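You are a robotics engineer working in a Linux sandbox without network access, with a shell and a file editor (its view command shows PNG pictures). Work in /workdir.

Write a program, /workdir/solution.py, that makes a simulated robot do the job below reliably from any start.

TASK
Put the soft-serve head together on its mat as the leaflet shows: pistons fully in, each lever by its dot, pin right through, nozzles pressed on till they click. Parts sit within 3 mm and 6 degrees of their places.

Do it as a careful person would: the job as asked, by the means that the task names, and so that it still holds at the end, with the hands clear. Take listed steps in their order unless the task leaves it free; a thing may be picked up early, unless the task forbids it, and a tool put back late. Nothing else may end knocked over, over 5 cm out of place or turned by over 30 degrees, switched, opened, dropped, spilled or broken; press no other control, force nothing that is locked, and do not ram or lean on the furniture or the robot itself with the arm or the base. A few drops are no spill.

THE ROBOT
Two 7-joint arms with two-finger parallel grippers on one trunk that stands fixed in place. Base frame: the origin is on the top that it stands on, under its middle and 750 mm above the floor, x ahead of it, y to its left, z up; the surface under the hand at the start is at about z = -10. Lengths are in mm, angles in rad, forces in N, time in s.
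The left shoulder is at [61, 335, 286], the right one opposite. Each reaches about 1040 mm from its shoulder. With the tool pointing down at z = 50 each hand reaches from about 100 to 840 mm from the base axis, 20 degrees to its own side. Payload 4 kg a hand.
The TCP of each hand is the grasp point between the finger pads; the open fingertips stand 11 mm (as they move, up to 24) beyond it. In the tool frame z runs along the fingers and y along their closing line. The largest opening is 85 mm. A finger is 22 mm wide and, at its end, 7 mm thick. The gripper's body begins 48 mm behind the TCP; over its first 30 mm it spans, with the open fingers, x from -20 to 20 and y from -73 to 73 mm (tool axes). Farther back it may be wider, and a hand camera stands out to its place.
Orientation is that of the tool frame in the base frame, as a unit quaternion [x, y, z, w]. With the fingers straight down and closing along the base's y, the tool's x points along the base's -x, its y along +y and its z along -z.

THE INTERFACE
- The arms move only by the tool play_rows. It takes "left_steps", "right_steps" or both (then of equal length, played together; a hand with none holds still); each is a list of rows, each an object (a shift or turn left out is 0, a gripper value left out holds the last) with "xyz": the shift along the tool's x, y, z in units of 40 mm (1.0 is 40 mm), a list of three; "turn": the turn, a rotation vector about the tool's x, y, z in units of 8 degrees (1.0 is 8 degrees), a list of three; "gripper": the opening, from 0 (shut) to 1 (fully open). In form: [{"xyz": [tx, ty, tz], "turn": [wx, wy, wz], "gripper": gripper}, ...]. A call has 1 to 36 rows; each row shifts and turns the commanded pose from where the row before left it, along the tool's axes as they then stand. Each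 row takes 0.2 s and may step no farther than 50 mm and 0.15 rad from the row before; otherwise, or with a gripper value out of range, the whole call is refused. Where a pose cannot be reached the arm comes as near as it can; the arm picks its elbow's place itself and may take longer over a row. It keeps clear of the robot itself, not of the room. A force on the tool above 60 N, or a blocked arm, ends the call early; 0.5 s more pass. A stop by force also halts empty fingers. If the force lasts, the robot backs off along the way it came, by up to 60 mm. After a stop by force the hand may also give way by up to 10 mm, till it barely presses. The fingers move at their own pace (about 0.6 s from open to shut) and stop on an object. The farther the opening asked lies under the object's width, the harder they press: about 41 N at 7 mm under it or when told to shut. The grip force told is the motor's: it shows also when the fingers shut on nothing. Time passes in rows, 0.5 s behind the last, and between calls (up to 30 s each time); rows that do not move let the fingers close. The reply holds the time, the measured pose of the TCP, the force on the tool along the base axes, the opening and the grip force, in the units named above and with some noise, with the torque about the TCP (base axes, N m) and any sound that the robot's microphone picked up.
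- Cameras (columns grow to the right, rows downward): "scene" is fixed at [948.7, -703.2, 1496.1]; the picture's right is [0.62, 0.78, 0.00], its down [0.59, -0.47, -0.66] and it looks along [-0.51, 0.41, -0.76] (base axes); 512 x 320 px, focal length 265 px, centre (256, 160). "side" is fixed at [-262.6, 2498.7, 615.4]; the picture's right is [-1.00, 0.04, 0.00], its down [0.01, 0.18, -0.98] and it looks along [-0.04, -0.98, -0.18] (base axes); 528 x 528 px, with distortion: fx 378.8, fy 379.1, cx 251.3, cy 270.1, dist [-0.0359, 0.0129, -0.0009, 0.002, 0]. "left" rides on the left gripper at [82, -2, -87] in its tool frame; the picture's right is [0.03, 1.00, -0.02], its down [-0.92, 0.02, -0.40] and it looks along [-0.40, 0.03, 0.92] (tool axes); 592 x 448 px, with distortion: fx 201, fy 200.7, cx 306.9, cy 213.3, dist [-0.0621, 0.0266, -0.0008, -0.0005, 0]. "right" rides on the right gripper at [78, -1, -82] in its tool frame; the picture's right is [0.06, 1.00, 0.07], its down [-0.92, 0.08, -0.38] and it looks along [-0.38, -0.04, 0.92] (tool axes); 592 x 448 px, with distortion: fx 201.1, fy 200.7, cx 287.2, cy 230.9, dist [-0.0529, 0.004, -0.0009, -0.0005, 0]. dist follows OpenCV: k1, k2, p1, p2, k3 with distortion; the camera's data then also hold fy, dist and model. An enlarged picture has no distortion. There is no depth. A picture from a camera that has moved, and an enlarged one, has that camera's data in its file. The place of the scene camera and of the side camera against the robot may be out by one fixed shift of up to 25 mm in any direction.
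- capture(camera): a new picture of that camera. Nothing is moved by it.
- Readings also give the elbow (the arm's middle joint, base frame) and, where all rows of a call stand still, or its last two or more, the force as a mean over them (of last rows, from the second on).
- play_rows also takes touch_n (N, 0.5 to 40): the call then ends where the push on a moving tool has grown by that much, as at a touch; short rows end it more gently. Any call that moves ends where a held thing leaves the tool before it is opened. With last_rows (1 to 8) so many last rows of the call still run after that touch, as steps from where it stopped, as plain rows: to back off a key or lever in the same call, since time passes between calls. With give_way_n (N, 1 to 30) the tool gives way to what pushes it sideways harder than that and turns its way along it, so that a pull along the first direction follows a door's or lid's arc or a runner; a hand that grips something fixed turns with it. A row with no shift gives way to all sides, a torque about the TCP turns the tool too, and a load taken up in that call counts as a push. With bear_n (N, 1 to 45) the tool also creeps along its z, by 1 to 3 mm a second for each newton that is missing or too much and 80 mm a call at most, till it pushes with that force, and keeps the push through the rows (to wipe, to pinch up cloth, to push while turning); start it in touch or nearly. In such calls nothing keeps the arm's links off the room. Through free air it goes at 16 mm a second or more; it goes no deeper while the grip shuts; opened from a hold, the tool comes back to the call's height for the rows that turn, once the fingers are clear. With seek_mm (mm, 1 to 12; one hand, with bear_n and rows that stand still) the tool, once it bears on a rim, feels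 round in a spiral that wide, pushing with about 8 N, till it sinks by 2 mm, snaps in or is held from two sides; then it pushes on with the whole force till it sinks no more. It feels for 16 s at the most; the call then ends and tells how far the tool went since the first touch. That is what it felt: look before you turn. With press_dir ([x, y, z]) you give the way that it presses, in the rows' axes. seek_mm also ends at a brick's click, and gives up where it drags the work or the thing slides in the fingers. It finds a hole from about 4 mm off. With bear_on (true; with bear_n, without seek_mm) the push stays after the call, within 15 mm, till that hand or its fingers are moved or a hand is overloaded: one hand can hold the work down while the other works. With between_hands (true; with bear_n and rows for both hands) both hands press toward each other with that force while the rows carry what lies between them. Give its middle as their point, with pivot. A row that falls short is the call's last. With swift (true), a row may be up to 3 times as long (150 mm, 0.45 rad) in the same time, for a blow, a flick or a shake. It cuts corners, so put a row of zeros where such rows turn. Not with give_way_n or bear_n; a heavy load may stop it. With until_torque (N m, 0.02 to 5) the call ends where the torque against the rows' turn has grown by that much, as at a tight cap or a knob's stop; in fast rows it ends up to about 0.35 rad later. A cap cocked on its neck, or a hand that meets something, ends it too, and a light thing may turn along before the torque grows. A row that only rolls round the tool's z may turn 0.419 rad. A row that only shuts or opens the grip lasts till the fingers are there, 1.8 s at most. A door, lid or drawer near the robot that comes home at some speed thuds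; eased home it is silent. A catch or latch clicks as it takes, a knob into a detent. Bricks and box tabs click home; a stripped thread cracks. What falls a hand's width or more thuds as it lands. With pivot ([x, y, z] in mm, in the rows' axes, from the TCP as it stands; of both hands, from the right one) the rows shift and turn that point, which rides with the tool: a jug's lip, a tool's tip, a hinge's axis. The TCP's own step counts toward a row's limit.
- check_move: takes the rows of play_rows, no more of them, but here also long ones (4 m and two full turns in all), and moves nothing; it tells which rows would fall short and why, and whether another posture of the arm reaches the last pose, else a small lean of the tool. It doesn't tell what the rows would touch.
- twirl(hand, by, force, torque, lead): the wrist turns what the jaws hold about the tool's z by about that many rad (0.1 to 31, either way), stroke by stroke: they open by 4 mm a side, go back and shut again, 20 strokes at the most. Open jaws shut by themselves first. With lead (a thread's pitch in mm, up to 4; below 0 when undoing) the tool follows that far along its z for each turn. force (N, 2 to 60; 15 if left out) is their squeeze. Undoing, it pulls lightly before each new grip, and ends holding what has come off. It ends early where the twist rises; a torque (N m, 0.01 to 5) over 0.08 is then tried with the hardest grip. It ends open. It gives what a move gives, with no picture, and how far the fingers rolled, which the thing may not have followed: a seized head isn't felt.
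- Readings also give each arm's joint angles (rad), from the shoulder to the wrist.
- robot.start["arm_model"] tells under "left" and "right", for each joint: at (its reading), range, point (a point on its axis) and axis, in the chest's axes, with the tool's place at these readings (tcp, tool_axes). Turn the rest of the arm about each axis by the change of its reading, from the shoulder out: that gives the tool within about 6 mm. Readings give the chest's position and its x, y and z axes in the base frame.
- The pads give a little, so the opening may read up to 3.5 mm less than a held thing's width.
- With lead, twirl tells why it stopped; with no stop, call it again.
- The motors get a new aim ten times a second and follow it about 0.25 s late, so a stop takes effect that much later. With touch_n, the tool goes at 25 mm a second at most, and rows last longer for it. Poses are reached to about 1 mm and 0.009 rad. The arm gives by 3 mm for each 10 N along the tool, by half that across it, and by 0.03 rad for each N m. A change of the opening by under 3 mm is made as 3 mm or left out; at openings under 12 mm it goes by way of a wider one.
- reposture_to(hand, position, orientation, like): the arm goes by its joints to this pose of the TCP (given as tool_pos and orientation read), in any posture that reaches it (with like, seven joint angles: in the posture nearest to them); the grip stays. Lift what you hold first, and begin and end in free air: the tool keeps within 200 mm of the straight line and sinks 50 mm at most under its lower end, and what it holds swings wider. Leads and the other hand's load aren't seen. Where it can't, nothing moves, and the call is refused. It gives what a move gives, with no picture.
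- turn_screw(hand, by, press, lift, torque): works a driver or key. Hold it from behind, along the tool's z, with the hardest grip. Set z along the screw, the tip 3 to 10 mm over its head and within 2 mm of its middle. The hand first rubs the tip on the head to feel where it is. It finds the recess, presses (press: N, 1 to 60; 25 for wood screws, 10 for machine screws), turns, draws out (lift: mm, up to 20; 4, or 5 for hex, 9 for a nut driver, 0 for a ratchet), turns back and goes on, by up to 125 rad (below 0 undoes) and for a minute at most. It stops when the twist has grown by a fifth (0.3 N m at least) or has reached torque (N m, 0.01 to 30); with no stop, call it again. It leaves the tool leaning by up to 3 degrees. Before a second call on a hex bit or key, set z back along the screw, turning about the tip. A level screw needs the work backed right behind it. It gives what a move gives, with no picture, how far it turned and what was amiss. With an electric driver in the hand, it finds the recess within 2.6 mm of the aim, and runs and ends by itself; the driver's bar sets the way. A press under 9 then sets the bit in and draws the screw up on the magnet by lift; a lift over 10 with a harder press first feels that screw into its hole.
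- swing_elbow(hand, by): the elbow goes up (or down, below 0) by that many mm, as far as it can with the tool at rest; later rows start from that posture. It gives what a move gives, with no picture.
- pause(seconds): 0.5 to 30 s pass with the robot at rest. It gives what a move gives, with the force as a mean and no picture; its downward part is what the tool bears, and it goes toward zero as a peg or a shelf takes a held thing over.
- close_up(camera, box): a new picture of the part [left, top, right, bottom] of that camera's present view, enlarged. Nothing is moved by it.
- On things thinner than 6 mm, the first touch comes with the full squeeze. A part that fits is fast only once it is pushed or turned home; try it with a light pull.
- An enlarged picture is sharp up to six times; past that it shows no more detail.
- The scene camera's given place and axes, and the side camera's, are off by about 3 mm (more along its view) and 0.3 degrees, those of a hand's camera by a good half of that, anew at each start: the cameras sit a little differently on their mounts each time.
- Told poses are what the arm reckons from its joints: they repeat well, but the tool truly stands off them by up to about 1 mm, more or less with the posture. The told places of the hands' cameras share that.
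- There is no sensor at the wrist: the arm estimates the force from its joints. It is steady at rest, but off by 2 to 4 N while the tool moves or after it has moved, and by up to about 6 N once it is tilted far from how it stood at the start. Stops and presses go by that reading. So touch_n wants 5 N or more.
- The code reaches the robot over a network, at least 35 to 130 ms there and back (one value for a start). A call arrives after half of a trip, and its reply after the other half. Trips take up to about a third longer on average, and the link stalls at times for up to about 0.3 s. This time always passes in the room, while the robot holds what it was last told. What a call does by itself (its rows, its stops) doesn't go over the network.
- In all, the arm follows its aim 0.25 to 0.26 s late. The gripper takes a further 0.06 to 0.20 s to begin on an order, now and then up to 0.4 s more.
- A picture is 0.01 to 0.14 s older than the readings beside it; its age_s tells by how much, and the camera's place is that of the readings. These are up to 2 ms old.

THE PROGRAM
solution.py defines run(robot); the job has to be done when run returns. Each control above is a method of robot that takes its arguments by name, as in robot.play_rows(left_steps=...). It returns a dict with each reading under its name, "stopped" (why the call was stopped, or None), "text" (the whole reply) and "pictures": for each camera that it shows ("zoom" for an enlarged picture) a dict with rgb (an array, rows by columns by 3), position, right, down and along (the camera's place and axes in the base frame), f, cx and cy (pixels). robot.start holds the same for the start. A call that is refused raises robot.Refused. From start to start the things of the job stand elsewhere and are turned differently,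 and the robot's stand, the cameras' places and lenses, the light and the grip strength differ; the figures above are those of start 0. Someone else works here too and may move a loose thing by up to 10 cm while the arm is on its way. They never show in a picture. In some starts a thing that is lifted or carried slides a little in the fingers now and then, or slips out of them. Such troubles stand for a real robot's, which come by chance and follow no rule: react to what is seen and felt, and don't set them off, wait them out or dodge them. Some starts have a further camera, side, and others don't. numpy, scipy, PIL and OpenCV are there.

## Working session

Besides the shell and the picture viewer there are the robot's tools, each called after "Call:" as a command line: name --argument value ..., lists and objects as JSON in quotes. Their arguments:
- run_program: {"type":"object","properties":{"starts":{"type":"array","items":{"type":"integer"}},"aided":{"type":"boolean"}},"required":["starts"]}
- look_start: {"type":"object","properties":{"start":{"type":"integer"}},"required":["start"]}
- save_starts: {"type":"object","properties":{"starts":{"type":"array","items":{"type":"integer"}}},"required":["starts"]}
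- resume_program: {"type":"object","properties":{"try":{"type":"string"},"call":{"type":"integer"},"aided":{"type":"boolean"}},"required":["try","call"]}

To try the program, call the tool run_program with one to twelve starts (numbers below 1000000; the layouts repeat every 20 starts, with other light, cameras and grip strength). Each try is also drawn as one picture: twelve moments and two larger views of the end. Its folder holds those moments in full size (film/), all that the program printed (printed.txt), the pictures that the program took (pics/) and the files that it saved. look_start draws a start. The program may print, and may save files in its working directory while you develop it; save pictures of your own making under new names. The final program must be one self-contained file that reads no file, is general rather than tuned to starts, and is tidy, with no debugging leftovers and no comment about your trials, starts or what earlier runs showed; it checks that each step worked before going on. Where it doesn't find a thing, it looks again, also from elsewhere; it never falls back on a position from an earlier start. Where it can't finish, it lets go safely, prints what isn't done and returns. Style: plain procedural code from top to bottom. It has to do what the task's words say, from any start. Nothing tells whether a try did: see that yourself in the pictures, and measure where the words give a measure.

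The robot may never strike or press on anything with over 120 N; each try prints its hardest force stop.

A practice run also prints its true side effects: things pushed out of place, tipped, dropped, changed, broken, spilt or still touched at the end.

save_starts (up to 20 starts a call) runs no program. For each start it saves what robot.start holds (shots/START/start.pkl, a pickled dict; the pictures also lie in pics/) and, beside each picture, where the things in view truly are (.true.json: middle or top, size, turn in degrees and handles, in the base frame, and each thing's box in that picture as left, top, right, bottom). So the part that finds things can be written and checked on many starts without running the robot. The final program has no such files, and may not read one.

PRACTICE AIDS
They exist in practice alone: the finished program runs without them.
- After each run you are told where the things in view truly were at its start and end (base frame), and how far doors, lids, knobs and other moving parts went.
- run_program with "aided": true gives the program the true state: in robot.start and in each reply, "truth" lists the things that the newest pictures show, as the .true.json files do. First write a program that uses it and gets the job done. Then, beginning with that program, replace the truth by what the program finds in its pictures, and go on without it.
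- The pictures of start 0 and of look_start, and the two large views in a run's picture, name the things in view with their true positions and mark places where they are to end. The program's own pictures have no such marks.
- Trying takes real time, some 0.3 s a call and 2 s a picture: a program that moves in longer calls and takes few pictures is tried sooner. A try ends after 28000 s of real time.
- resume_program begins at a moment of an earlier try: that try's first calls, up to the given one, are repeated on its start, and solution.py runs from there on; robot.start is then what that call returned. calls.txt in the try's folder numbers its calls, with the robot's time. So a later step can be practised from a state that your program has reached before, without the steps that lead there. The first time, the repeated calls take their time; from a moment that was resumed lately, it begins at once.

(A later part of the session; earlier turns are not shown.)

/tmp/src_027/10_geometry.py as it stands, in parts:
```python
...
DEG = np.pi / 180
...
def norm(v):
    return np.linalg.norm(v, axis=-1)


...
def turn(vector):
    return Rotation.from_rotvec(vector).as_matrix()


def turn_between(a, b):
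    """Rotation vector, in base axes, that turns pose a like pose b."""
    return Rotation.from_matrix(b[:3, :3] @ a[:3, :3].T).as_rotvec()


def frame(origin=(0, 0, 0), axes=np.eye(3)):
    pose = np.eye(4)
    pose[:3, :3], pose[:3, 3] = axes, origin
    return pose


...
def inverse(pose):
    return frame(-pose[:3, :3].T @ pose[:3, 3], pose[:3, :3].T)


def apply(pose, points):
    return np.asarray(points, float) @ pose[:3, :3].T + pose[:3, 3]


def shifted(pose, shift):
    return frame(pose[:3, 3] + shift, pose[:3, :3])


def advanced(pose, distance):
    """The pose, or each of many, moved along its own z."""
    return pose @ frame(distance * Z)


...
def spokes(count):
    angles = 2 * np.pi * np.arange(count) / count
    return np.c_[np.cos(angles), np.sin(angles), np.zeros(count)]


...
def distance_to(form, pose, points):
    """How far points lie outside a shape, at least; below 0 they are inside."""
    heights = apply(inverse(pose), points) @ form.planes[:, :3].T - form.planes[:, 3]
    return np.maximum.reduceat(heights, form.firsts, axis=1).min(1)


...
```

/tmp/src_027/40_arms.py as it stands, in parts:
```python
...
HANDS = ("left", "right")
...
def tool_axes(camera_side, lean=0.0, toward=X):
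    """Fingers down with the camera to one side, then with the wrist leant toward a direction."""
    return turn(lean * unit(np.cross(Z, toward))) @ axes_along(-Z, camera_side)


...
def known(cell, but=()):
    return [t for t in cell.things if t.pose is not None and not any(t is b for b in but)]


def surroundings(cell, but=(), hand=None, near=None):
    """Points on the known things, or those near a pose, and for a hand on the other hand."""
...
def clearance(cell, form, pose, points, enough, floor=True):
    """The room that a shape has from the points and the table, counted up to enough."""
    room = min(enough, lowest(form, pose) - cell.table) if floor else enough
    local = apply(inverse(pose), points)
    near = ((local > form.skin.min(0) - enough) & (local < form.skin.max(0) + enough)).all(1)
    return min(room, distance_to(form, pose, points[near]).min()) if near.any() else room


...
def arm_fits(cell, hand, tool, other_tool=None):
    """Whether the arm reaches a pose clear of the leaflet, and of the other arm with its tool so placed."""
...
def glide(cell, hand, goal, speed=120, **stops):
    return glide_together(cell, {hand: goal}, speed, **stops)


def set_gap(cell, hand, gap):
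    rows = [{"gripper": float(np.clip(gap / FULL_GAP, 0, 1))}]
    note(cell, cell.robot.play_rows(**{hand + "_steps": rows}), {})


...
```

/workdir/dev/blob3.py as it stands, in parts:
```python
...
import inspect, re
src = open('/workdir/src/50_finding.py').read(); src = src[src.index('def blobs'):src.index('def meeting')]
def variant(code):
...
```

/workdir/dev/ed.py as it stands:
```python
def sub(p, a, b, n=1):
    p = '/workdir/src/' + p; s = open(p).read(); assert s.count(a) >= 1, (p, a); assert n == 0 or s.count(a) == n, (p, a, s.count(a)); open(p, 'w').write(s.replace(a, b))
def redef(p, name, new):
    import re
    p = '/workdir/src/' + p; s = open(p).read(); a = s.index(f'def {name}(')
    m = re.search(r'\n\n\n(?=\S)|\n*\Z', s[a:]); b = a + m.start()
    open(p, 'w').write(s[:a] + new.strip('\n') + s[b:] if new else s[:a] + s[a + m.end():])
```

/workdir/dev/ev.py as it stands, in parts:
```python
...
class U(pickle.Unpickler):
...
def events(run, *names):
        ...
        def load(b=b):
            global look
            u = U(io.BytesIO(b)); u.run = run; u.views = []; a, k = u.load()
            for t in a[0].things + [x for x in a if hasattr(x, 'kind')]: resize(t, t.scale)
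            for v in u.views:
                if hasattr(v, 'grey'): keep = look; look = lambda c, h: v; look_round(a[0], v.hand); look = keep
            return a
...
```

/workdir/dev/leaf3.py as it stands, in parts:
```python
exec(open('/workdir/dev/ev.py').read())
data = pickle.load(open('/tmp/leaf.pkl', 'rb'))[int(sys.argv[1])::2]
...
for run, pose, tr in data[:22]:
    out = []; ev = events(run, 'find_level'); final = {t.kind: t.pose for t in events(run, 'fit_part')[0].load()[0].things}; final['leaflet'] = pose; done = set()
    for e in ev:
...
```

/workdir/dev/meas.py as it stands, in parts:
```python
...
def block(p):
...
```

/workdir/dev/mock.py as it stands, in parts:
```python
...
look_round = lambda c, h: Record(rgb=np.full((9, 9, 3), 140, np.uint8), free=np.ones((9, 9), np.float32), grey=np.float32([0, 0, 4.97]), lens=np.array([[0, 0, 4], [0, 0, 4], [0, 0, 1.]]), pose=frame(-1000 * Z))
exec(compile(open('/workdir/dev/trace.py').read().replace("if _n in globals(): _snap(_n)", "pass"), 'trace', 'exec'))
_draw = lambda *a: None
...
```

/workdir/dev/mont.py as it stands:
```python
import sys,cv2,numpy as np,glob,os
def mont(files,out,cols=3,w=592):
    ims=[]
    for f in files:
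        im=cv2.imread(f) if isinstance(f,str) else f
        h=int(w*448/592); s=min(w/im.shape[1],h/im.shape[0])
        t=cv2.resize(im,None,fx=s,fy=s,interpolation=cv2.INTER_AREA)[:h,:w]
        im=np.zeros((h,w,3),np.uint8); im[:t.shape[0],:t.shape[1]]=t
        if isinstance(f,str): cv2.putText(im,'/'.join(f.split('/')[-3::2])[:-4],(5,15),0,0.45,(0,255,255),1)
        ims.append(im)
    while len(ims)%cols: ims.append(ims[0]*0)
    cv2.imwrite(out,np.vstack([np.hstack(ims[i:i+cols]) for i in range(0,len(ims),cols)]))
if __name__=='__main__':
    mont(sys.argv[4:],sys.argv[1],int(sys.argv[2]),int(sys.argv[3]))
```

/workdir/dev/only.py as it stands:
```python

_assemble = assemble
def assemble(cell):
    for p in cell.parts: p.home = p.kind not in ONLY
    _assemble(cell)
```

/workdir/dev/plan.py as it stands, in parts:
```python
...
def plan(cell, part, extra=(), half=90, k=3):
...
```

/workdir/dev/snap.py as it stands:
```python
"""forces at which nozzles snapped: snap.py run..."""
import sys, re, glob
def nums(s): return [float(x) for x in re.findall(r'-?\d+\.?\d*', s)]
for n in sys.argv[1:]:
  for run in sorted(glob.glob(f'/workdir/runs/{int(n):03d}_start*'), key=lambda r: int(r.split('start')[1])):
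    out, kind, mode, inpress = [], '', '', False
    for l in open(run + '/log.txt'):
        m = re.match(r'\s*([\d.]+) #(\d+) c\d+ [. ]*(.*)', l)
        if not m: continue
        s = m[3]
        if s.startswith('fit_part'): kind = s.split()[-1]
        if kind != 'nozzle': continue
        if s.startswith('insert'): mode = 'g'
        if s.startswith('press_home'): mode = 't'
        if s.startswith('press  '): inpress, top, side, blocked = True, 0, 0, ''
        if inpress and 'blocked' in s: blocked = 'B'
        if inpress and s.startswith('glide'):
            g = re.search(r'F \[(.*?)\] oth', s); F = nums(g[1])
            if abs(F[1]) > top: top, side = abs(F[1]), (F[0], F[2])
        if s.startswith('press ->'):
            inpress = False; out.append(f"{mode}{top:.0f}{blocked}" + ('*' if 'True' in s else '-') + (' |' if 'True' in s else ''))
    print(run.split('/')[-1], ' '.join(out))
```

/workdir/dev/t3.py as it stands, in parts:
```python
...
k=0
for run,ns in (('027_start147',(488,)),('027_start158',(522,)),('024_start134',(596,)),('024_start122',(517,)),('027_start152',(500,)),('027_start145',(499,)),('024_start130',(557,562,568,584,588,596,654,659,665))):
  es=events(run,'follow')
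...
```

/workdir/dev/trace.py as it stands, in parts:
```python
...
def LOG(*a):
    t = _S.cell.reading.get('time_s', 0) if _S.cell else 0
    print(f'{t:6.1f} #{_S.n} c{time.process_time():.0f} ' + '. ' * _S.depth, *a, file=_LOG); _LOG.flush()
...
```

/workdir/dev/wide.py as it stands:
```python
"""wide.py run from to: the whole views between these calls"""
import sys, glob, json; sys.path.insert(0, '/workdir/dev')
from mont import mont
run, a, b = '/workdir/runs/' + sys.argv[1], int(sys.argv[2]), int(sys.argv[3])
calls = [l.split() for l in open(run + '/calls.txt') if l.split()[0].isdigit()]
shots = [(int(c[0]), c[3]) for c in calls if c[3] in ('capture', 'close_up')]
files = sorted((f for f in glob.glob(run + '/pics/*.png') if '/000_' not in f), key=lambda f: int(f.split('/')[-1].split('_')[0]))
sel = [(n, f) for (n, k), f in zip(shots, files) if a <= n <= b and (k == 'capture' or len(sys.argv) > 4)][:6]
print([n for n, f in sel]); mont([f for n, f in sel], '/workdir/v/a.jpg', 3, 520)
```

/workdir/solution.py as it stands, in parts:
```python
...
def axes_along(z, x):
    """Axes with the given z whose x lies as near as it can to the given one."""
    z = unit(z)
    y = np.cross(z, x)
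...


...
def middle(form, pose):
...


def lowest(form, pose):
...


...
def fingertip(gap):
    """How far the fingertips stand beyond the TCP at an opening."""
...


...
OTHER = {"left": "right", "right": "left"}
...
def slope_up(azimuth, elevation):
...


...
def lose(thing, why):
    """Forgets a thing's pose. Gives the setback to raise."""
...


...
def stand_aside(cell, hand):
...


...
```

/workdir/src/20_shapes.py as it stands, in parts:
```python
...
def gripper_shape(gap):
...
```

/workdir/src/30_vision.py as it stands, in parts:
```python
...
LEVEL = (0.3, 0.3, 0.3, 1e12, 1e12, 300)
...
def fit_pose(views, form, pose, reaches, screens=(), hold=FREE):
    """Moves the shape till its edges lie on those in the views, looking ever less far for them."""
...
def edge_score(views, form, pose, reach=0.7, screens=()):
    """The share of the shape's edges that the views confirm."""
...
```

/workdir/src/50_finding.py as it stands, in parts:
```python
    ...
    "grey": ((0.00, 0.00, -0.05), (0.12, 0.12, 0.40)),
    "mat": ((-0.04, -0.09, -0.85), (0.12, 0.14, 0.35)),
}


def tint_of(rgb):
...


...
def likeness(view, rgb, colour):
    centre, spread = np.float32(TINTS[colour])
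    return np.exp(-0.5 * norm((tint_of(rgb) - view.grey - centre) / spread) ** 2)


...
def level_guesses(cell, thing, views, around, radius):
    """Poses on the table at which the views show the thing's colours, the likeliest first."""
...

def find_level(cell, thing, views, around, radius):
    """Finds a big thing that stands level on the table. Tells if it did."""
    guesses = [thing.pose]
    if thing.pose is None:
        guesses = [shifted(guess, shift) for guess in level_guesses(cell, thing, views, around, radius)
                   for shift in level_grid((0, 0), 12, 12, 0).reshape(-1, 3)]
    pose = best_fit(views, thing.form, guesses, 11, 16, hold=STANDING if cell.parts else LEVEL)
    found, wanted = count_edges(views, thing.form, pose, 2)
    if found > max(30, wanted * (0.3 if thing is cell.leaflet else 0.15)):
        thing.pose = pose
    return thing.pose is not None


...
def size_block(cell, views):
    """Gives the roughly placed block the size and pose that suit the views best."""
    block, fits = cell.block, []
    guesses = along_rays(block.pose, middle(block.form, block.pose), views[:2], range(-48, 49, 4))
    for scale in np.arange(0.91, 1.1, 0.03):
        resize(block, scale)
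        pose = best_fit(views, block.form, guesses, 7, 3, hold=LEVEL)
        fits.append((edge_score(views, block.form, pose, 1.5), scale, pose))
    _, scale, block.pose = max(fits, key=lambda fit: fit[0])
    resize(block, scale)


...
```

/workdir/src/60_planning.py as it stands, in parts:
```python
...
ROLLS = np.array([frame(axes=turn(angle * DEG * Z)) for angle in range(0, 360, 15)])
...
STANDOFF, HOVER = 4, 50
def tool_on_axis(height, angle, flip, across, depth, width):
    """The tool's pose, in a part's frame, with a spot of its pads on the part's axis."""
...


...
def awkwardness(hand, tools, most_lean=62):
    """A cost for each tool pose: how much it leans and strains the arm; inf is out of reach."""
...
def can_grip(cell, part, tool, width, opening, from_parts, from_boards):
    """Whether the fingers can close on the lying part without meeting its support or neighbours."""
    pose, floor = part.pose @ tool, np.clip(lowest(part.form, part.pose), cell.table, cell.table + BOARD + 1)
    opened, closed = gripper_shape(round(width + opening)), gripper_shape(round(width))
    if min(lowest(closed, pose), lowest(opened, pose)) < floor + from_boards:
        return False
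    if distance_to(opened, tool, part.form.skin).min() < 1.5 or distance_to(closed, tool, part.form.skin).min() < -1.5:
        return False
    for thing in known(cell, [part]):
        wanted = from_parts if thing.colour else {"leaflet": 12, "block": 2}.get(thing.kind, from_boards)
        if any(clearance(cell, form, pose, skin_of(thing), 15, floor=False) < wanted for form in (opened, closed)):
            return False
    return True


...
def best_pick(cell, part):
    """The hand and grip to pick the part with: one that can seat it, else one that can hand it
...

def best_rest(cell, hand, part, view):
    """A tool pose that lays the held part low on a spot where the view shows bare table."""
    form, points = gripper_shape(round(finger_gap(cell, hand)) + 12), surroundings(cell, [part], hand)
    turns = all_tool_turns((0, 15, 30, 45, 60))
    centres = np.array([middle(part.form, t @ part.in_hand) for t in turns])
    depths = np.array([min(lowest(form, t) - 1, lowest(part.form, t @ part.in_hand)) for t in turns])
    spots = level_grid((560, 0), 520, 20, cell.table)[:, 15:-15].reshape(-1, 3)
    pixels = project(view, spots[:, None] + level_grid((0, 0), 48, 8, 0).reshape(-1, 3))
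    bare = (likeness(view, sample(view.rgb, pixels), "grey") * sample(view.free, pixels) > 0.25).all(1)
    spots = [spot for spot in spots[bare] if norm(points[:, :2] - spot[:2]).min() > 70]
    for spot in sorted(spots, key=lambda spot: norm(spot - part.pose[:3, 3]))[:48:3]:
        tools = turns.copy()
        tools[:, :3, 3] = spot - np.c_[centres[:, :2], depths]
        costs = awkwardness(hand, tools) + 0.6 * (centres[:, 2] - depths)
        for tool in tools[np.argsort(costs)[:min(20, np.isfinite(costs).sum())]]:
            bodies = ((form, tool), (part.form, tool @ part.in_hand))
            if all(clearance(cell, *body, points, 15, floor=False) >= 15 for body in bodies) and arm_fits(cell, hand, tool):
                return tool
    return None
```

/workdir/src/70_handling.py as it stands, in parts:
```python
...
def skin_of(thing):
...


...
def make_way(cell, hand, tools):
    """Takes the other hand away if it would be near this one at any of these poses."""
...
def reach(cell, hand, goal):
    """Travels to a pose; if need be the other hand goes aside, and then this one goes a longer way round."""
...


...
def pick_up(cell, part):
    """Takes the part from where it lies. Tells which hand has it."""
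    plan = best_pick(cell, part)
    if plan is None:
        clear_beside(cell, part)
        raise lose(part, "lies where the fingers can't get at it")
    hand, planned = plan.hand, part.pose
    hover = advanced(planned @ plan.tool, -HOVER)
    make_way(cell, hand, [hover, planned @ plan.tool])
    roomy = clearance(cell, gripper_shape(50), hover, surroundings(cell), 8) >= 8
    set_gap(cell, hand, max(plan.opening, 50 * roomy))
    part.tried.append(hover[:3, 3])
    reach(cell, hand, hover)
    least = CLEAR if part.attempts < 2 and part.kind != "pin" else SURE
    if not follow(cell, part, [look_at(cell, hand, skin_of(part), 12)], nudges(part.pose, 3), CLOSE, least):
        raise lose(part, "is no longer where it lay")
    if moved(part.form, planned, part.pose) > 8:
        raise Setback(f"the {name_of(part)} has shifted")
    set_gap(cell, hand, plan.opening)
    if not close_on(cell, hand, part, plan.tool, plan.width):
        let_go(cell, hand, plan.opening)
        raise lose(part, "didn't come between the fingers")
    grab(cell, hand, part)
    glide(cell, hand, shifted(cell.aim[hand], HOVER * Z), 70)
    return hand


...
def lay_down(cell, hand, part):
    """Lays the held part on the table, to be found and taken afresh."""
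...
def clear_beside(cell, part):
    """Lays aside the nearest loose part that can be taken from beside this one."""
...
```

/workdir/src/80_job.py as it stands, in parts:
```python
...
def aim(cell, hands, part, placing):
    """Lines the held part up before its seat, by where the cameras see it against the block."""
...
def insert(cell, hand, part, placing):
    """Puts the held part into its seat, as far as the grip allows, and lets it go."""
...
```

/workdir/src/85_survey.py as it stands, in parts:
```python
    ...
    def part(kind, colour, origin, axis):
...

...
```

```bash
cd /workdir && cat > /tmp/e.py <<'EOF'
exec(open('/workdir/dev/ed.py').read())
sub('50_finding.py', '''    return np.exp(-0.5 * norm((tint_of(rgb) - view.grey - centre) / spread) ** 2)''', '''    tint = np.minimum(tint_of(rgb) - view.grey, np.float32([np.inf, np.inf, BRIGHTEST]))
    return np.exp(-0.5 * norm((tint - centre) / spread) ** 2)''')
sub('50_finding.py', '''(0.12, 0.14, 0.35)),
}
''', '''(0.12, 0.14, 0.35)),
}
BRIGHTEST = 0.7
''')
EOF
python /tmp/e.py; cat > /tmp/t.py <<'EOF'
exec(open('/workdir/dev/ev.py').read())
for run, k, d in (('027_start149', 0, -.2), ('026_start9', 0, .2), ('026_start135', 0, .2), ('027_start152', 0, .2), ('027_start158', 0, -.2), ('026_start137', 0, .2), ('028_start164', 1, -.2), ('028_start170', 1, -.2)):
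    a = events(run, 'find_level')[k].load(); cell, t, views = a[:3]; true = {t.kind: t.pose for t in events(run, 'fit_part')[0].load()[0].things}[t.kind]
    for v in views: v.grey = v.grey + np.float32([0, 0, d])
    g = level_guesses(*a); r = find_level(*a); f = lambda p: (np.int32((p - true)[:3, 3]).tolist(), int(norm(turn_between(p, true)) / DEG))
    print(run, r and f(t.pose), [f(p) for p in g], edge_score(views, t.form, fit_pose(views, t.form, true, (5, 3, 2), hold=LEVEL), 2).round(2))
EOF
python /tmp/t.py
```

```text
027_start149 ([0, 2, 0], 0) [([4, 0, -7], 176), ([4, 0, -7], 3)] 0.39
026_start9 ([3, 0, 0], 179) [([-11, 31, -6], 3), ([4, 0, -6], 176)] 0.36
026_start135 ([0, -2, -3], 179) [([-4, -5, -8], 178)] 0.57
027_start152 False [([-186, 104, -7], 81), ([-234, -103, -7], 118)] 0.4
027_start158 ([-6, 0, 0], 179) [([-5, 26, -6], 0), ([-5, 10, -6], 179)] 0.26
026_start137 ([1, -1, 0], 179) [([-8, 11, -10], 179), ([-200, 75, -10], 90)] 0.39
028_start164 ([0, 0, 0], 0) [([0, 3, -1], 4), ([-160, -124, -1], 115), ([-96, 211, -1], 74), ([-48, 19, -1], 45)] 0.58
028_start170 ([-3, 10, -2], 0) [([2, 10, -8], 2), ([-109, 122, -8], 147), ([-141, 42, -8], 107)] 0.55
```

```bash
cd /workdir && python dev/lg.py 028_start173 70 260 'follow block|stand_aside|% .*None|follow piston' | cut -c1-170 | tail -22; cat > /tmp/t2.py <<'EOF'
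import sys; sys.path.insert(0, '/workdir/dev')
from plan import *
e = events('028_start173', 'best_pick')[-1]; cell, part = e.load(); print(e.n, part.pose, cell.leaflet.pose, cell.table, inverse(cell.leaflet.pose) @ part.pose)
cv2.imwrite('/workdir/v/a.png', plan(cell, part, half=150, k=2))
EOF
python /tmp/t2.py; python dev/wide.py 028_start173 130 260
```

```text
424 #183 best_pick piston -> None
424 #183 clear_beside piston 
424 #183 LOSE the piston lies where the fingers can't get at it
424 #183 withdraw 
424 #183 fit_part piston 
424 #183 find_again piston 
439 #185 search  [piston] [448.24 117.5
449 #191 recognise piston 76% [188, 191] <[439.8 160.8 7.9] z[0.2 -1 0] x[0.1 0 1]> err[0.1 0.7 -0.1]
449 #191 pick_up piston 
449 #191 best_pick piston -> None
449 #191 clear_beside piston 
449 #191 LOSE the piston lies where the fingers can't get at it
449 #191 withdraw 
449 #191 fit_part piston 
449 #191 find_again piston 
464 #193 search  [piston] [448.14 117.6
473 #199 recognise piston 76% [196, 199] <[439.6 161 8] z[0.2 -1 0] x[0.1 0 1]> err[0.1 0.8 0]
473 #199 pick_up piston 
473 #199 best_pick piston -> None
473 #199 clear_beside piston 
473 #199 LOSE the piston lies where the fingers can't get at it
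473 #199 withdraw 
199 [[  0.11  -0.98   0.19 439.64]
 [  0.02  -0.19  -0.98 161.02]
 [  0.99   0.11   0.     7.98]
 [  0.     0.     0.     1.  ]] [[  0.98  -0.19  -0.   472.15]
 [  0.19   0.98  -0.   -62.74]
 [  0.     0.     1.    -1.04]
 [  0.     0.     0.     1.  ]] -3.3294997307433185 [[  0.11  -0.99   0.    10.18]
 [  0.    -0.    -1.   225.87]
 [  0.99   0.11   0.     9.02]
 [  0.     0.     0.     1.  ]]
[131, 134, 139, 142, 147, 150]
```

View /workdir/v/a.jpg

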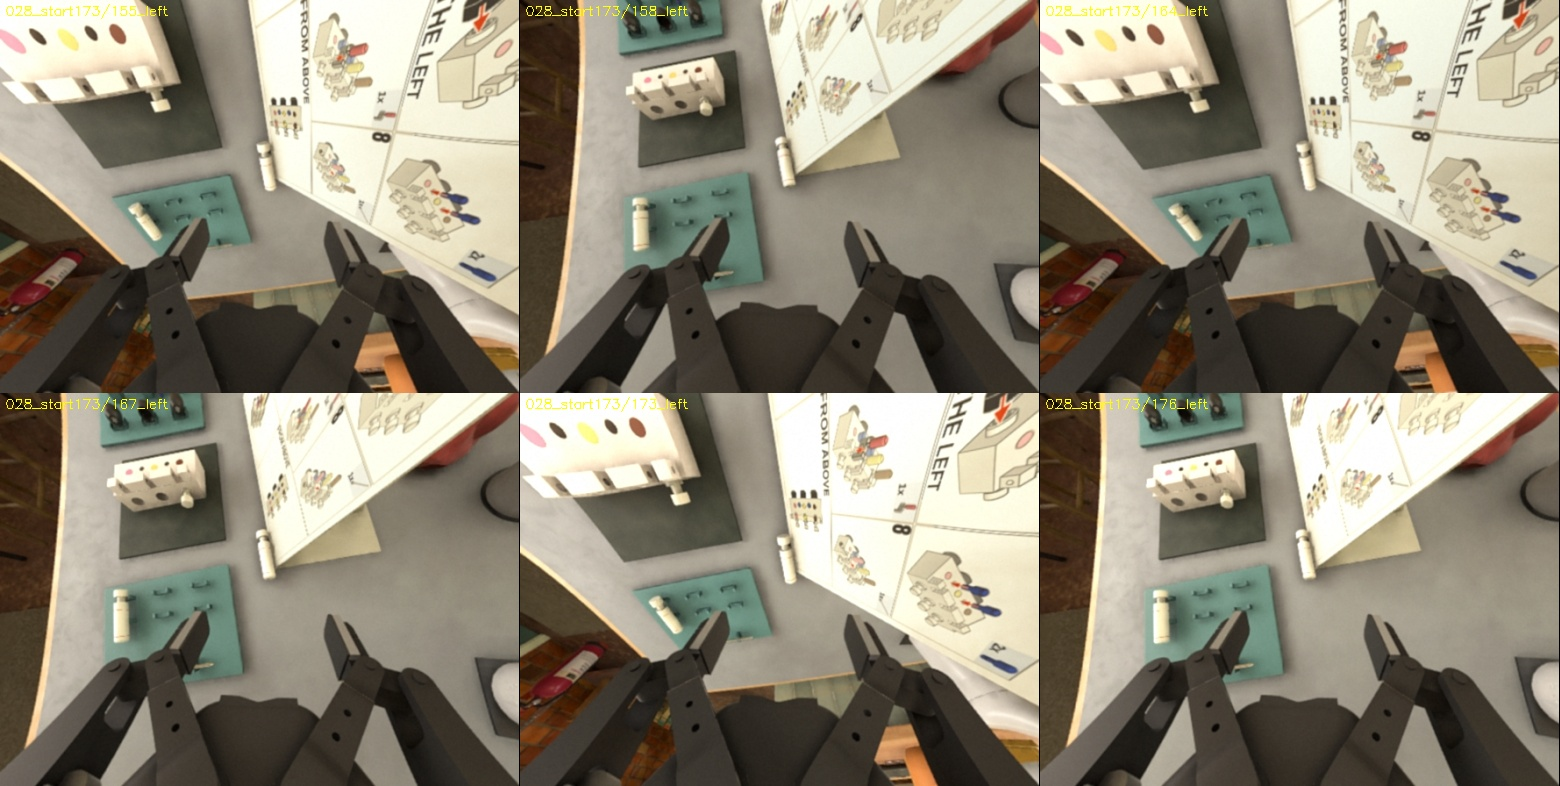

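```bash
cd /workdir && cat > /tmp/e.py <<'EOF'
exec(open('/workdir/dev/ed.py').read())
sub('50_finding.py', '''views[:2], range(-48, 49, 4))
''', '''views[:2], range(-48, 49, 4))
    guesses += [guess @ frame(axes=turn(np.pi * Z)) for guess in guesses]
''')
sub('50_finding.py', 'guesses, 7, 3, hold=LEVEL)', 'guesses, 7, 5, hold=LEVEL)')
sub('60_planning.py', '''        wanted = from_parts if thing.colour else {"leaflet": 12, "block": 2}.get(thing.kind, from_boards)
''', '''        wanted = {"leaflet": 7 + from_parts, "block": 2}.get(thing.kind, from_parts if thing.colour else from_boards)
''')
sub('60_planning.py', '''def best_rest(''', '''def best_rake(cell, part):
    """The hand, the pose of its shut fingertips on top of a lying part, and the shift that draws it into the open."""
    skin, points = apply(part.pose, part.form.skin), surroundings(cell, [part], near=part.pose)
    top = skin[skin[:, 2] > skin[:, 2].max() - 1.5].mean(0)
    beside = points[points[:, 2] > skin[:, 2].min() + 3]
    ways = sorted(spokes(24), key=lambda way: -sum(
        clearance(cell, part.form, shifted(part.pose, far * way), beside, 30, floor=False) for far in (5, 10, 15)))
    for way in ways[:6]:
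        tools = np.array([frame(top - 5 * way, tool_axes(side * way)) @ tool_on_axis(0, 0, 1, 0, 0, 0) for side in (1, -1)])
        costs = np.array([awkwardness(hand, tools) for hand in HANDS])
        for h, i in zip(*np.unravel_index(np.argsort(costs, axis=None), costs.shape)):
            poses = [advanced(tools[i], -HOVER), tools[i], shifted(tools[i], 28 * way)]
            if all(clearance(cell, gripper_shape(0), pose, points, 2) > 1 and arm_fits(cell, HANDS[h], pose) for pose in poses):
                return HANDS[h], tools[i], 28 * way
    return None


def best_rest(''')
redef('70_handling.py', 'clear_beside', '''def rake_out(cell, hand, tool, shift):
    """Sets shut fingertips lightly on a part and draws it along."""
    make_way(cell, hand, [advanced(tool, -HOVER), tool, shifted(tool, shift)])
    set_gap(cell, hand, 0)
    reach(cell, hand, advanced(tool, -HOVER))
    glide(cell, hand, advanced(tool, -8))
    glide(cell, hand, advanced(tool, 2), 12, touch_n=7)
    glide(cell, hand, shifted(cell.aim[hand], shift), 14, touch_n=15)
    glide(cell, hand, advanced(cell.aim[hand], -HOVER), 40)


def make_room(cell, part):
    """Frees a part that can't be gripped: lays a loose neighbour aside, or else draws it into the open."""
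    def gap(other):
        return distance_to(other.form, other.pose, skin_of(part)).min()

    for other in sorted((t for t in known(cell, [part]) if t.colour and t.in_block is None), key=gap):
        if gap(other) < 40 and best_pick(cell, other):
            lay_down(cell, pick_up(cell, other), other)
            return
    if rake := best_rake(cell, part):
        rake_out(cell, *rake)
''')
sub('70_handling.py', 'clear_beside(cell, part)', 'make_room(cell, part)')
s = open('/workdir/dev/trace.py').read().replace('clear_beside', 'make_room rake_out'); open('/workdir/dev/trace.py', 'w').write(s)
EOF
python /tmp/e.py; cat > /tmp/t2.py <<'EOF'
exec(open('/workdir/dev/ev.py').read())
e = events('028_start173', 'best_pick')[-1]; cell, part = e.load(); p0 = part.pose; L = cell.leaflet.pose
for y in (0, -100, -200, -300):
    part.pose = shifted(p0, y * L[:3, 1]); t = time.time(); r = best_rake(cell, part); print(y, r and (r[0], r[1][:3, 0] @ L[:3, :3], r[2] @ L[:3, :3]), round(time.time() - t, 1))
    for d in (8, 13, 20):
        part.pose = shifted(p0, y * L[:3, 1] + d * L[:3, 0]); r = best_pick(cell, part); print('   ', d, r and (r.hand, r.opening - r.width, (part.pose @ r.tool)[:3, 2]))
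EOF
python /tmp/t2.py
```

```text
0 None 0.1
    8 ('left', np.float64(6.0), array([-0.36, -0.07, -0.93]))
    13 ('left', np.float64(6.0), array([-0.36, -0.07, -0.93]))
    20 ('left', np.float64(9.0), array([-0.11, -0.02, -0.99]))
-100 None 0.1
    8 ('left', np.float64(6.0), array([-0.36, -0.07, -0.93]))
    13 ('left', np.float64(6.0), array([-0.11, -0.02, -0.99]))
    20 ('left', np.float64(9.0), array([-0.11, -0.02, -0.99]))
-200 None 0.1
    8 ('left', np.float64(6.0), array([-0.36, -0.07, -0.93]))
    13 ('left', np.float64(6.0), array([-0.36, -0.07, -0.93]))
    20 ('left', np.float64(9.0), array([-0.11, -0.02, -0.99]))
-300 None 0.1
    8 ('right', np.float64(6.0), array([-0.36, -0.07, -0.93]))
    13 ('right', np.float64(6.0), array([-0.36, -0.07, -0.93]))
    20 ('right', np.float64(9.0), array([-0.11, -0.02, -0.99]))
```

```bash
cd /workdir && cat > /tmp/e.py <<'EOF'
exec(open('/workdir/dev/ed.py').read())
sub('60_planning.py', '''[frame(top - 5 * way, tool_axes(side * way)) @ tool_on_axis(0, 0, 1, 0, 0, 0) for side in (1, -1)]''', '''[frame(top - 5 * way + fingertip(0) * Z, tool_axes(side * way)) for side in (1, -1)]''')
EOF
python /tmp/e.py; sed -i 's/for d in (8, 13, 20)/for d in ()/' /tmp/t2.py; python /tmp/t2.py
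cat > dev/drop.py <<'EOF'

# ======== test harness: parts are first set down in awkward places
_insert = insert; _DROPPED = []; _RNG = np.random.default_rng(int(time.time()))
def insert(cell, hand, part, placing):
    if any(part is p for p in _DROPPED) or not DROP(cell.parts.index(part) if 0 else [p is part for p in cell.parts].index(True)): return _insert(cell, hand, part, placing)
    _DROPPED.append(part); L = cell.leaflet.pose; stand_aside(cell, OTHER[hand])
    where = DROP([p is part for p in cell.parts].index(True)); r = part.form.skin[:, 0].max()
    for _ in range(3000):
        if where == 'leaflet':
            pose = frame(apply(L, (r * 0.62 + 6, _RNG.uniform(-170, 170), 0)), axes_along(L[:3, 1] * _RNG.choice([-1, 1]), Z)) @ ROLLS[_RNG.integers(24)]; z = cell.table + 3
        else:
            pose = frame(apply(cell.block.pose, (_RNG.uniform(-70, 70), _RNG.uniform(-75, -62) if where == 'front' else _RNG.uniform(85, 110), 0)), axes_along(slope_up(_RNG.uniform(0, 360), _RNG.uniform(-80, 80) * (part.kind != 'piston')), Z)) @ ROLLS[_RNG.integers(24)]; z = cell.table + 24
        pose = pose @ frame(-middle(part.form, np.eye(4))); pose = shifted(pose, (z - lowest(part.form, pose)) * Z)
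        if where == 'leaflet': pose = shifted(pose, 22 * Z)
        tool = pose @ inverse(part.in_hand); pts = surroundings(cell, [part])
        if awkwardness(hand, tool[None])[0] < 2 and clearance(cell, gripper_shape(round(part.width) + 8), tool, pts, 5) > 1.5 and clearance(cell, part.form, pose, pts, 5) > 1 and arm_fits(cell, hand, tool): break
    else: LOG('NO DROP'); return _insert(cell, hand, part, placing)
    reach(cell, hand, shifted(tool, 60 * Z)); glide(cell, hand, tool, 60)
    cell.held[hand] = None; set_gap(cell, hand, part.width + 8); glide(cell, hand, shifted(tool, 60 * Z), 60)
    raise lose(part, 'was set down for a test: ' + where)
EOF
(cat src/*.py dev/trace.py dev/only.py dev/drop.py; echo "ONLY = ('nozzle',); DROP = {3: 'front', 4: 'back'}.get") > solution.py; python -c "import solution"
```

```text
0 ('left', array([ 1.  ,  0.07, -0.  ]), array([27.93,  2.03, -0.  ])) 0.1
-100 ('left', array([ 0.98, -0.19, -0.  ]), array([27.5 , -5.27, -0.  ])) 0.0
-200 ('left', array([ 0.98, -0.19, -0.  ]), array([27.5 , -5.27, -0.  ])) 0.1
-300 ('left', array([ 0.9 , -0.44, -0.  ]), array([ 25.2 , -12.21,  -0.  ])) 0.1
```

```bash
cd /workdir && (cat src/*.py dev/trace.py dev/only.py dev/drop.py; echo "ONLY = ('piston', 'nozzle'); DROP = {0: 'leaflet', 3: 'front', 4: 'back', 5: 'leaflet'}.get") > solution.py; python -c "import solution"; rm -f log.txt events.pkl
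```

```text
(no output)
```

Call:
run_program --starts '[163,116,168,177]' --aided true

```text
start 163: the program ran to its end; ended at 1233 s after 778 calls; force stops 0; side effects: none; picture: runs/029_start163/film.png
truly, at the start (base frame, mm): piston middle [705.0, 426.0, 22.0], turned 155.0 degrees; piston middle [635.0, 459.0, 22.0], turned 155.0 degrees; piston middle [566.0, 491.0, 22.0], turned 155.0 degrees; pivot pin middle [680.0, 559.0, 22.0], turned -115.0 degrees; brown lever middle [492.0, -128.0, 13.0], turned 53.0 degrees; yellow lever middle [697.0, -217.0, 10.0], turned 33.0 degrees; pink lever middle [620.0, -91.0, 55.0], turned -13.0 degrees; air bleed stopper middle [745.0, -196.0, 12.0], turned -76.0 degrees; air bleed stopper middle [480.0, -200.0, 12.0], turned -67.0 degrees; star nozzle middle [708.0, -33.0, 24.0], turned -89.0 degrees; star nozzle middle [633.0, -17.0, 24.0], turned -13.0 degrees; star nozzle middle [559.0, 0.0, 24.0], turned -73.0 degrees; soft-serve head leaflet middle [312.0, 195.0, 127.0], turned 84.0 degrees; lever drying board middle [622.0, -83.0, 15.0], turned 77.0 degrees; dispenser block middle [591.0, 168.0, 35.0], turned -3.0 degrees; rubber bar mat middle [592.0, 188.0, -2.0], turned 87.0 degrees
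truly, at the end (base frame, mm): piston middle [662.0, 203.0, 24.0], turned -1.0 degrees; piston middle [609.0, 204.0, 24.0], turned -2.0 degrees; piston middle [556.0, 206.0, 24.0], turned 178.0 degrees; pivot pin middle [680.0, 559.0, 22.0], turned -115.0 degrees; brown lever middle [492.0, -128.0, 13.0], turned 53.0 degrees; yellow lever middle [697.0, -217.0, 10.0], turned 33.0 degrees; pink lever middle [620.0, -91.0, 55.0], turned -13.0 degrees; air bleed stopper middle [745.0, -196.0, 12.0], turned -76.0 degrees; air bleed stopper middle [480.0, -200.0, 12.0], turned -67.0 degrees; star nozzle middle [554.0, 140.0, 25.0], turned -2.0 degrees; star nozzle middle [661.0, 137.0, 25.0], turned 179.0 degrees; star nozzle middle [608.0, 138.0, 25.0], turned 179.0 degrees; piston drying board middle [650.0, 491.0, 9.0], turned 65.0 degrees; dispenser block middle [609.0, 181.0, 35.0], turned -1.0 degrees; rubber bar mat middle [606.0, 202.0, -2.0], turned 91.0 degrees; soft-serve head leaflet middle [312.0, 195.0, 127.0], turned 84.0 degrees
the piston was set down for a test: leaflet
the nozzle was set down for a test: front
the nozzle was set down for a test: back
the nozzle slipped out of the fingers
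the nozzle was set down for a test: leaflet
The head is put together.

start 116: the program ran to its end; ended at 944 s after 472 calls; force stops 0; side effects: none; picture: runs/029_start116/film.png
truly, at the start (base frame, mm): piston middle [703.0, 470.0, 17.0], turned -153.0 degrees; piston middle [637.0, 436.0, 17.0], turned -153.0 degrees; piston middle [572.0, 403.0, 17.0], turned -153.0 degrees; pivot pin middle [587.0, 529.0, 17.0], turned -63.0 degrees; brown lever middle [492.0, -127.0, 8.0], turned 62.0 degrees; yellow lever middle [714.0, -179.0, 8.0], turned -89.0 degrees; pink lever middle [615.0, -99.0, 49.0], turned -10.0 degrees; air bleed stopper middle [665.0, -74.0, 18.0], turned -95.0 degrees; air bleed stopper middle [570.0, -208.0, 8.0], turned 24.0 degrees; star nozzle middle [704.0, -41.0, 19.0], turned 71.0 degrees; star nozzle middle [632.0, -28.0, 19.0], turned 75.0 degrees; star nozzle middle [558.0, -15.0, 19.0], turned -12.0 degrees; soft-serve head leaflet middle [300.0, 88.0, 123.0], turned 92.0 degrees; lever drying board middle [617.0, -91.0, 10.0], turned 80.0 degrees; dispenser block middle [592.0, 154.0, 30.0], turned -6.0 degrees; piston drying board middle [621.0, 466.0, 5.0], turned 117.0 degrees
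truly, at the end (base frame, mm): piston middle [597.0, 180.0, 19.0], turned -3.0 degrees; piston middle [546.0, 182.0, 19.0], turned -3.0 degrees; piston middle [648.0, 177.0, 19.0], turned -3.0 degrees; pivot pin middle [588.0, 529.0, 17.0], turned -63.0 degrees; brown lever middle [492.0, -127.0, 8.0], turned 62.0 degrees; yellow lever middle [714.0, -180.0, 8.0], turned -89.0 degrees; pink lever middle [615.0, -99.0, 49.0], turned -10.0 degrees; air bleed stopper middle [665.0, -74.0, 18.0], turned -95.0 degrees; air bleed stopper middle [570.0, -208.0, 8.0], turned 24.0 degrees; star nozzle middle [543.0, 119.0, 20.0], turned 177.0 degrees; star nozzle middle [645.0, 114.0, 19.0], turned 173.0 degrees; star nozzle middle [594.0, 116.0, 20.0], turned 177.0 degrees; piston drying board middle [621.0, 467.0, 5.0], turned 118.0 degrees; dispenser block middle [596.0, 157.0, 30.0], turned -3.0 degrees; rubber bar mat middle [594.0, 173.0, -7.0], turned 84.0 degrees
truly, parts that move: brown cake box lid turns from 90 (shut) to 0 (open) degrees: 0 at the start, 0 to 0 on the way, 0 at the end; brown cake box back wall turns from 90 (shut) to 0 (open) degrees: -0 at the start, -0 to -0 on the way, -0 at the end; brown cake box right back ear turns from 90 (shut) to 0 (open) degrees: 0 at the start, 0 to 0 on the way, 0 at the end
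the piston was set down for a test: leaflet
the nozzle was set down for a test: front
the nozzle was set down for a test: back
the nozzle was set down for a test: leaflet
The head is put together.

start 168: the program ran to its end; ended at 1047 s after 540 calls; force stops 0; side effects: none; picture: runs/029_start168/film.png
truly, at the start (base frame, mm): piston middle [495.0, 268.0, 23.0], turned 14.0 degrees; piston middle [425.0, 250.0, 23.0], turned -166.0 degrees; piston middle [354.0, 232.0, 23.0], turned -166.0 degrees; pivot pin middle [398.0, 352.0, 23.0], turned -76.0 degrees; brown lever middle [460.0, -368.0, 14.0], turned 100.0 degrees; yellow lever middle [702.0, -312.0, 11.0], turned -127.0 degrees; pink lever middle [612.0, -368.0, 57.0], turned -155.0 degrees; air bleed stopper middle [530.0, -357.0, 24.0], turned 167.0 degrees; air bleed stopper middle [692.0, -376.0, 14.0], turned 148.0 degrees; star nozzle middle [602.0, -208.0, 25.0], turned 21.0 degrees; star nozzle middle [533.0, -235.0, 25.0], turned 21.0 degrees; star nozzle middle [465.0, -262.0, 25.0], turned 21.0 degrees; dispenser block middle [482.0, -49.0, 36.0], turned 10.0 degrees; lever drying board middle [559.0, -293.0, 16.0], turned 111.0 degrees; rubber bar mat middle [478.0, -28.0, 0.0], turned 100.0 degrees; soft-serve head leaflet middle [197.0, -31.0, 130.0], turned 105.0 degrees
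truly, at the end (base frame, mm): piston middle [531.0, -18.0, 26.0], turned 10.0 degrees; piston middle [481.0, -27.0, 26.0], turned 10.0 degrees; piston middle [431.0, -36.0, 26.0], turned -170.0 degrees; pivot pin middle [398.0, 352.0, 23.0], turned -76.0 degrees; brown lever middle [460.0, -368.0, 14.0], turned 100.0 degrees; yellow lever middle [702.0, -312.0, 11.0], turned -127.0 degrees; pink lever middle [612.0, -368.0, 57.0], turned -155.0 degrees; air bleed stopper middle [530.0, -357.0, 24.0], turned 167.0 degrees; air bleed stopper middle [692.0, -376.0, 14.0], turned 148.0 degrees; star nozzle middle [492.0, -89.0, 27.0], turned 10.0 degrees; star nozzle middle [442.0, -98.0, 27.0], turned -173.0 degrees; star nozzle middle [542.0, -80.0, 27.0], turned -170.0 degrees; lever drying board middle [559.0, -293.0, 16.0], turned 111.0 degrees; piston drying board middle [416.0, 283.0, 11.0], turned 105.0 degrees
truly, parts that move: brown cake box inner wall turns from 90 (shut) to 0 (open) degrees: 0 at the start, 0 to 0 on the way, 0 at the end; brown cake box back wall turns from 90 (shut) to 0 (open) degrees: -0 at the start, -0 to -0 on the way, -0 at the end
the piston was set down for a test: leaflet
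the piston is no longer where it lay
the nozzle was set down for a test: front
the nozzle has to be taken in another grip
the nozzle was set down for a test: back
the nozzle was set down for a test: leaflet
The head is put together.

start 177: the program ran to its end; ended at 1090 s after 551 calls; force stops 0; side effects: none; picture: runs/029_start177/film.png
truly, at the start (base frame, mm): piston middle [741.0, 371.0, 23.0], turned 164.0 degrees; piston middle [672.0, 390.0, 23.0], turned 164.0 degrees; piston middle [603.0, 410.0, 23.0], turned 164.0 degrees; pivot pin middle [699.0, 490.0, 23.0], turned -106.0 degrees; brown lever middle [448.0, -116.0, 5.0], turned 85.0 degrees; yellow lever middle [727.0, -152.0, 25.0], turned 144.0 degrees; pink lever middle [637.0, -136.0, 15.0], turned 39.0 degrees; air bleed stopper middle [612.0, -255.0, 14.0], turned 127.0 degrees; air bleed stopper middle [751.0, -186.0, 14.0], turned -164.0 degrees; star nozzle middle [702.0, -79.0, 25.0], turned -7.0 degrees; star nozzle middle [630.0, -70.0, 25.0], turned 3.0 degrees; star nozzle middle [558.0, -60.0, 25.0], turned 124.0 degrees; soft-serve head leaflet middle [346.0, 101.0, 130.0], turned 77.0 degrees; lever drying board middle [620.0, -132.0, 17.0], turned 83.0 degrees; dispenser block middle [630.0, 116.0, 36.0], turned -9.0 degrees; piston drying board middle [680.0, 423.0, 12.0], turned 74.0 degrees
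truly, at the end (base frame, mm): piston middle [687.0, 135.0, 26.0], turned -7.0 degrees; piston middle [638.0, 142.0, 26.0], turned -8.0 degrees; piston middle [588.0, 148.0, 26.0], turned -8.0 degrees; pivot pin middle [699.0, 490.0, 23.0], turned -106.0 degrees; brown lever middle [590.0, 161.0, 78.0], turned -7.0 degrees; yellow lever middle [727.0, -152.0, 25.0], turned 143.0 degrees; pink lever middle [637.0, -136.0, 15.0], turned 39.0 degrees; air bleed stopper middle [612.0, -255.0, 14.0], turned 127.0 degrees; air bleed stopper middle [751.0, -186.0, 14.0], turned -164.0 degrees; star nozzle middle [629.0, 79.0, 27.0], turned -9.0 degrees; star nozzle middle [580.0, 86.0, 27.0], turned 173.0 degrees; star nozzle middle [679.0, 73.0, 27.0], turned 172.0 degrees; piston drying board middle [681.0, 423.0, 12.0], turned 74.0 degrees; lever drying board middle [620.0, -132.0, 17.0], turned 83.0 degrees
the piston was set down for a test: leaflet
the piston lies where the fingers can't get at it
the piston lies where the fingers can't get at it
the nozzle was set down for a test: front
the nozzle was set down for a test: back
the nozzle was set down for a test: leaflet
The head is put together.
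```

```bash
cd /workdir; python dev/snap.py 29; grep -n 'make_room\|rake_out' runs/029_*/log.txt | cut -c1-200; grep -h 'recognise nozzle.*<' runs/029_*/log.txt | awk '$1>250 {print $1,$2,$(NF-3),$(NF-2),$(NF-1),$NF, $0 ~ /%/ ? substr($0, index($0,"%")-2,3) : ""}'
```

```text
029_start116 g34* | g38* | g36* |
029_start163 g28- t47B- t50B* | g22- t46B- t43B- t40B- t39B- t39B- t40B- t41* | g41- t34* |
029_start168 g31* | g30* | g31* |
029_start177 g23* | g26* | g18* |
runs/029_start177/log.txt:44: 210.8 #87 c111 . .  make_room  piston 
runs/029_start177/log.txt:67: 266.0 #112 c121 . .  make_room  piston 
runs/029_start177/log.txt:68: 266.0 #112 c121 . . .  rake_out  left <[430.   -3.9  42.5] z[ 0.  0. -1.] x[1. 0. 0.]> [28.  0.  0.] 
483.4 #243 -0.01]> err[-2.95 1.4 -0.74] 45%
648.7 #332 0.]> err[-3.06 -0.73 0.15] 51%
820.3 #419 ]> err[-1.84 1.01 1.34] 65%
505.4 #271 -0.01]> err[-0.9 0.93 -0.33] 43%
739.0 #413 0.36]> err[-1.89 0.5 -0.37] 51%
1085.2 #676 ]> err[-0.75 0.15 -0.32] 63%
1133.8 #708 ]> err[-1.29 1.88 -0.86] 65%
524.5 #277 0.5 0.53 -0.4 ] 39%
625.6 #335 1.01 0.49 -0.2 ] 60%
812.4 #419 ]> err[-0.3 0.19 0.53] 48%
950.2 #494 ]> err[-0.02 0.63 1.02] 66%
564.8 #282 -0.01]> err[-0.44 -0.81 -0.13] 48%
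722.9 #368 err[-0.55 -0.25 -0.5 ] 52%
894.4 #453 err[ 0.36 -0.41 -0.65] 55%
```

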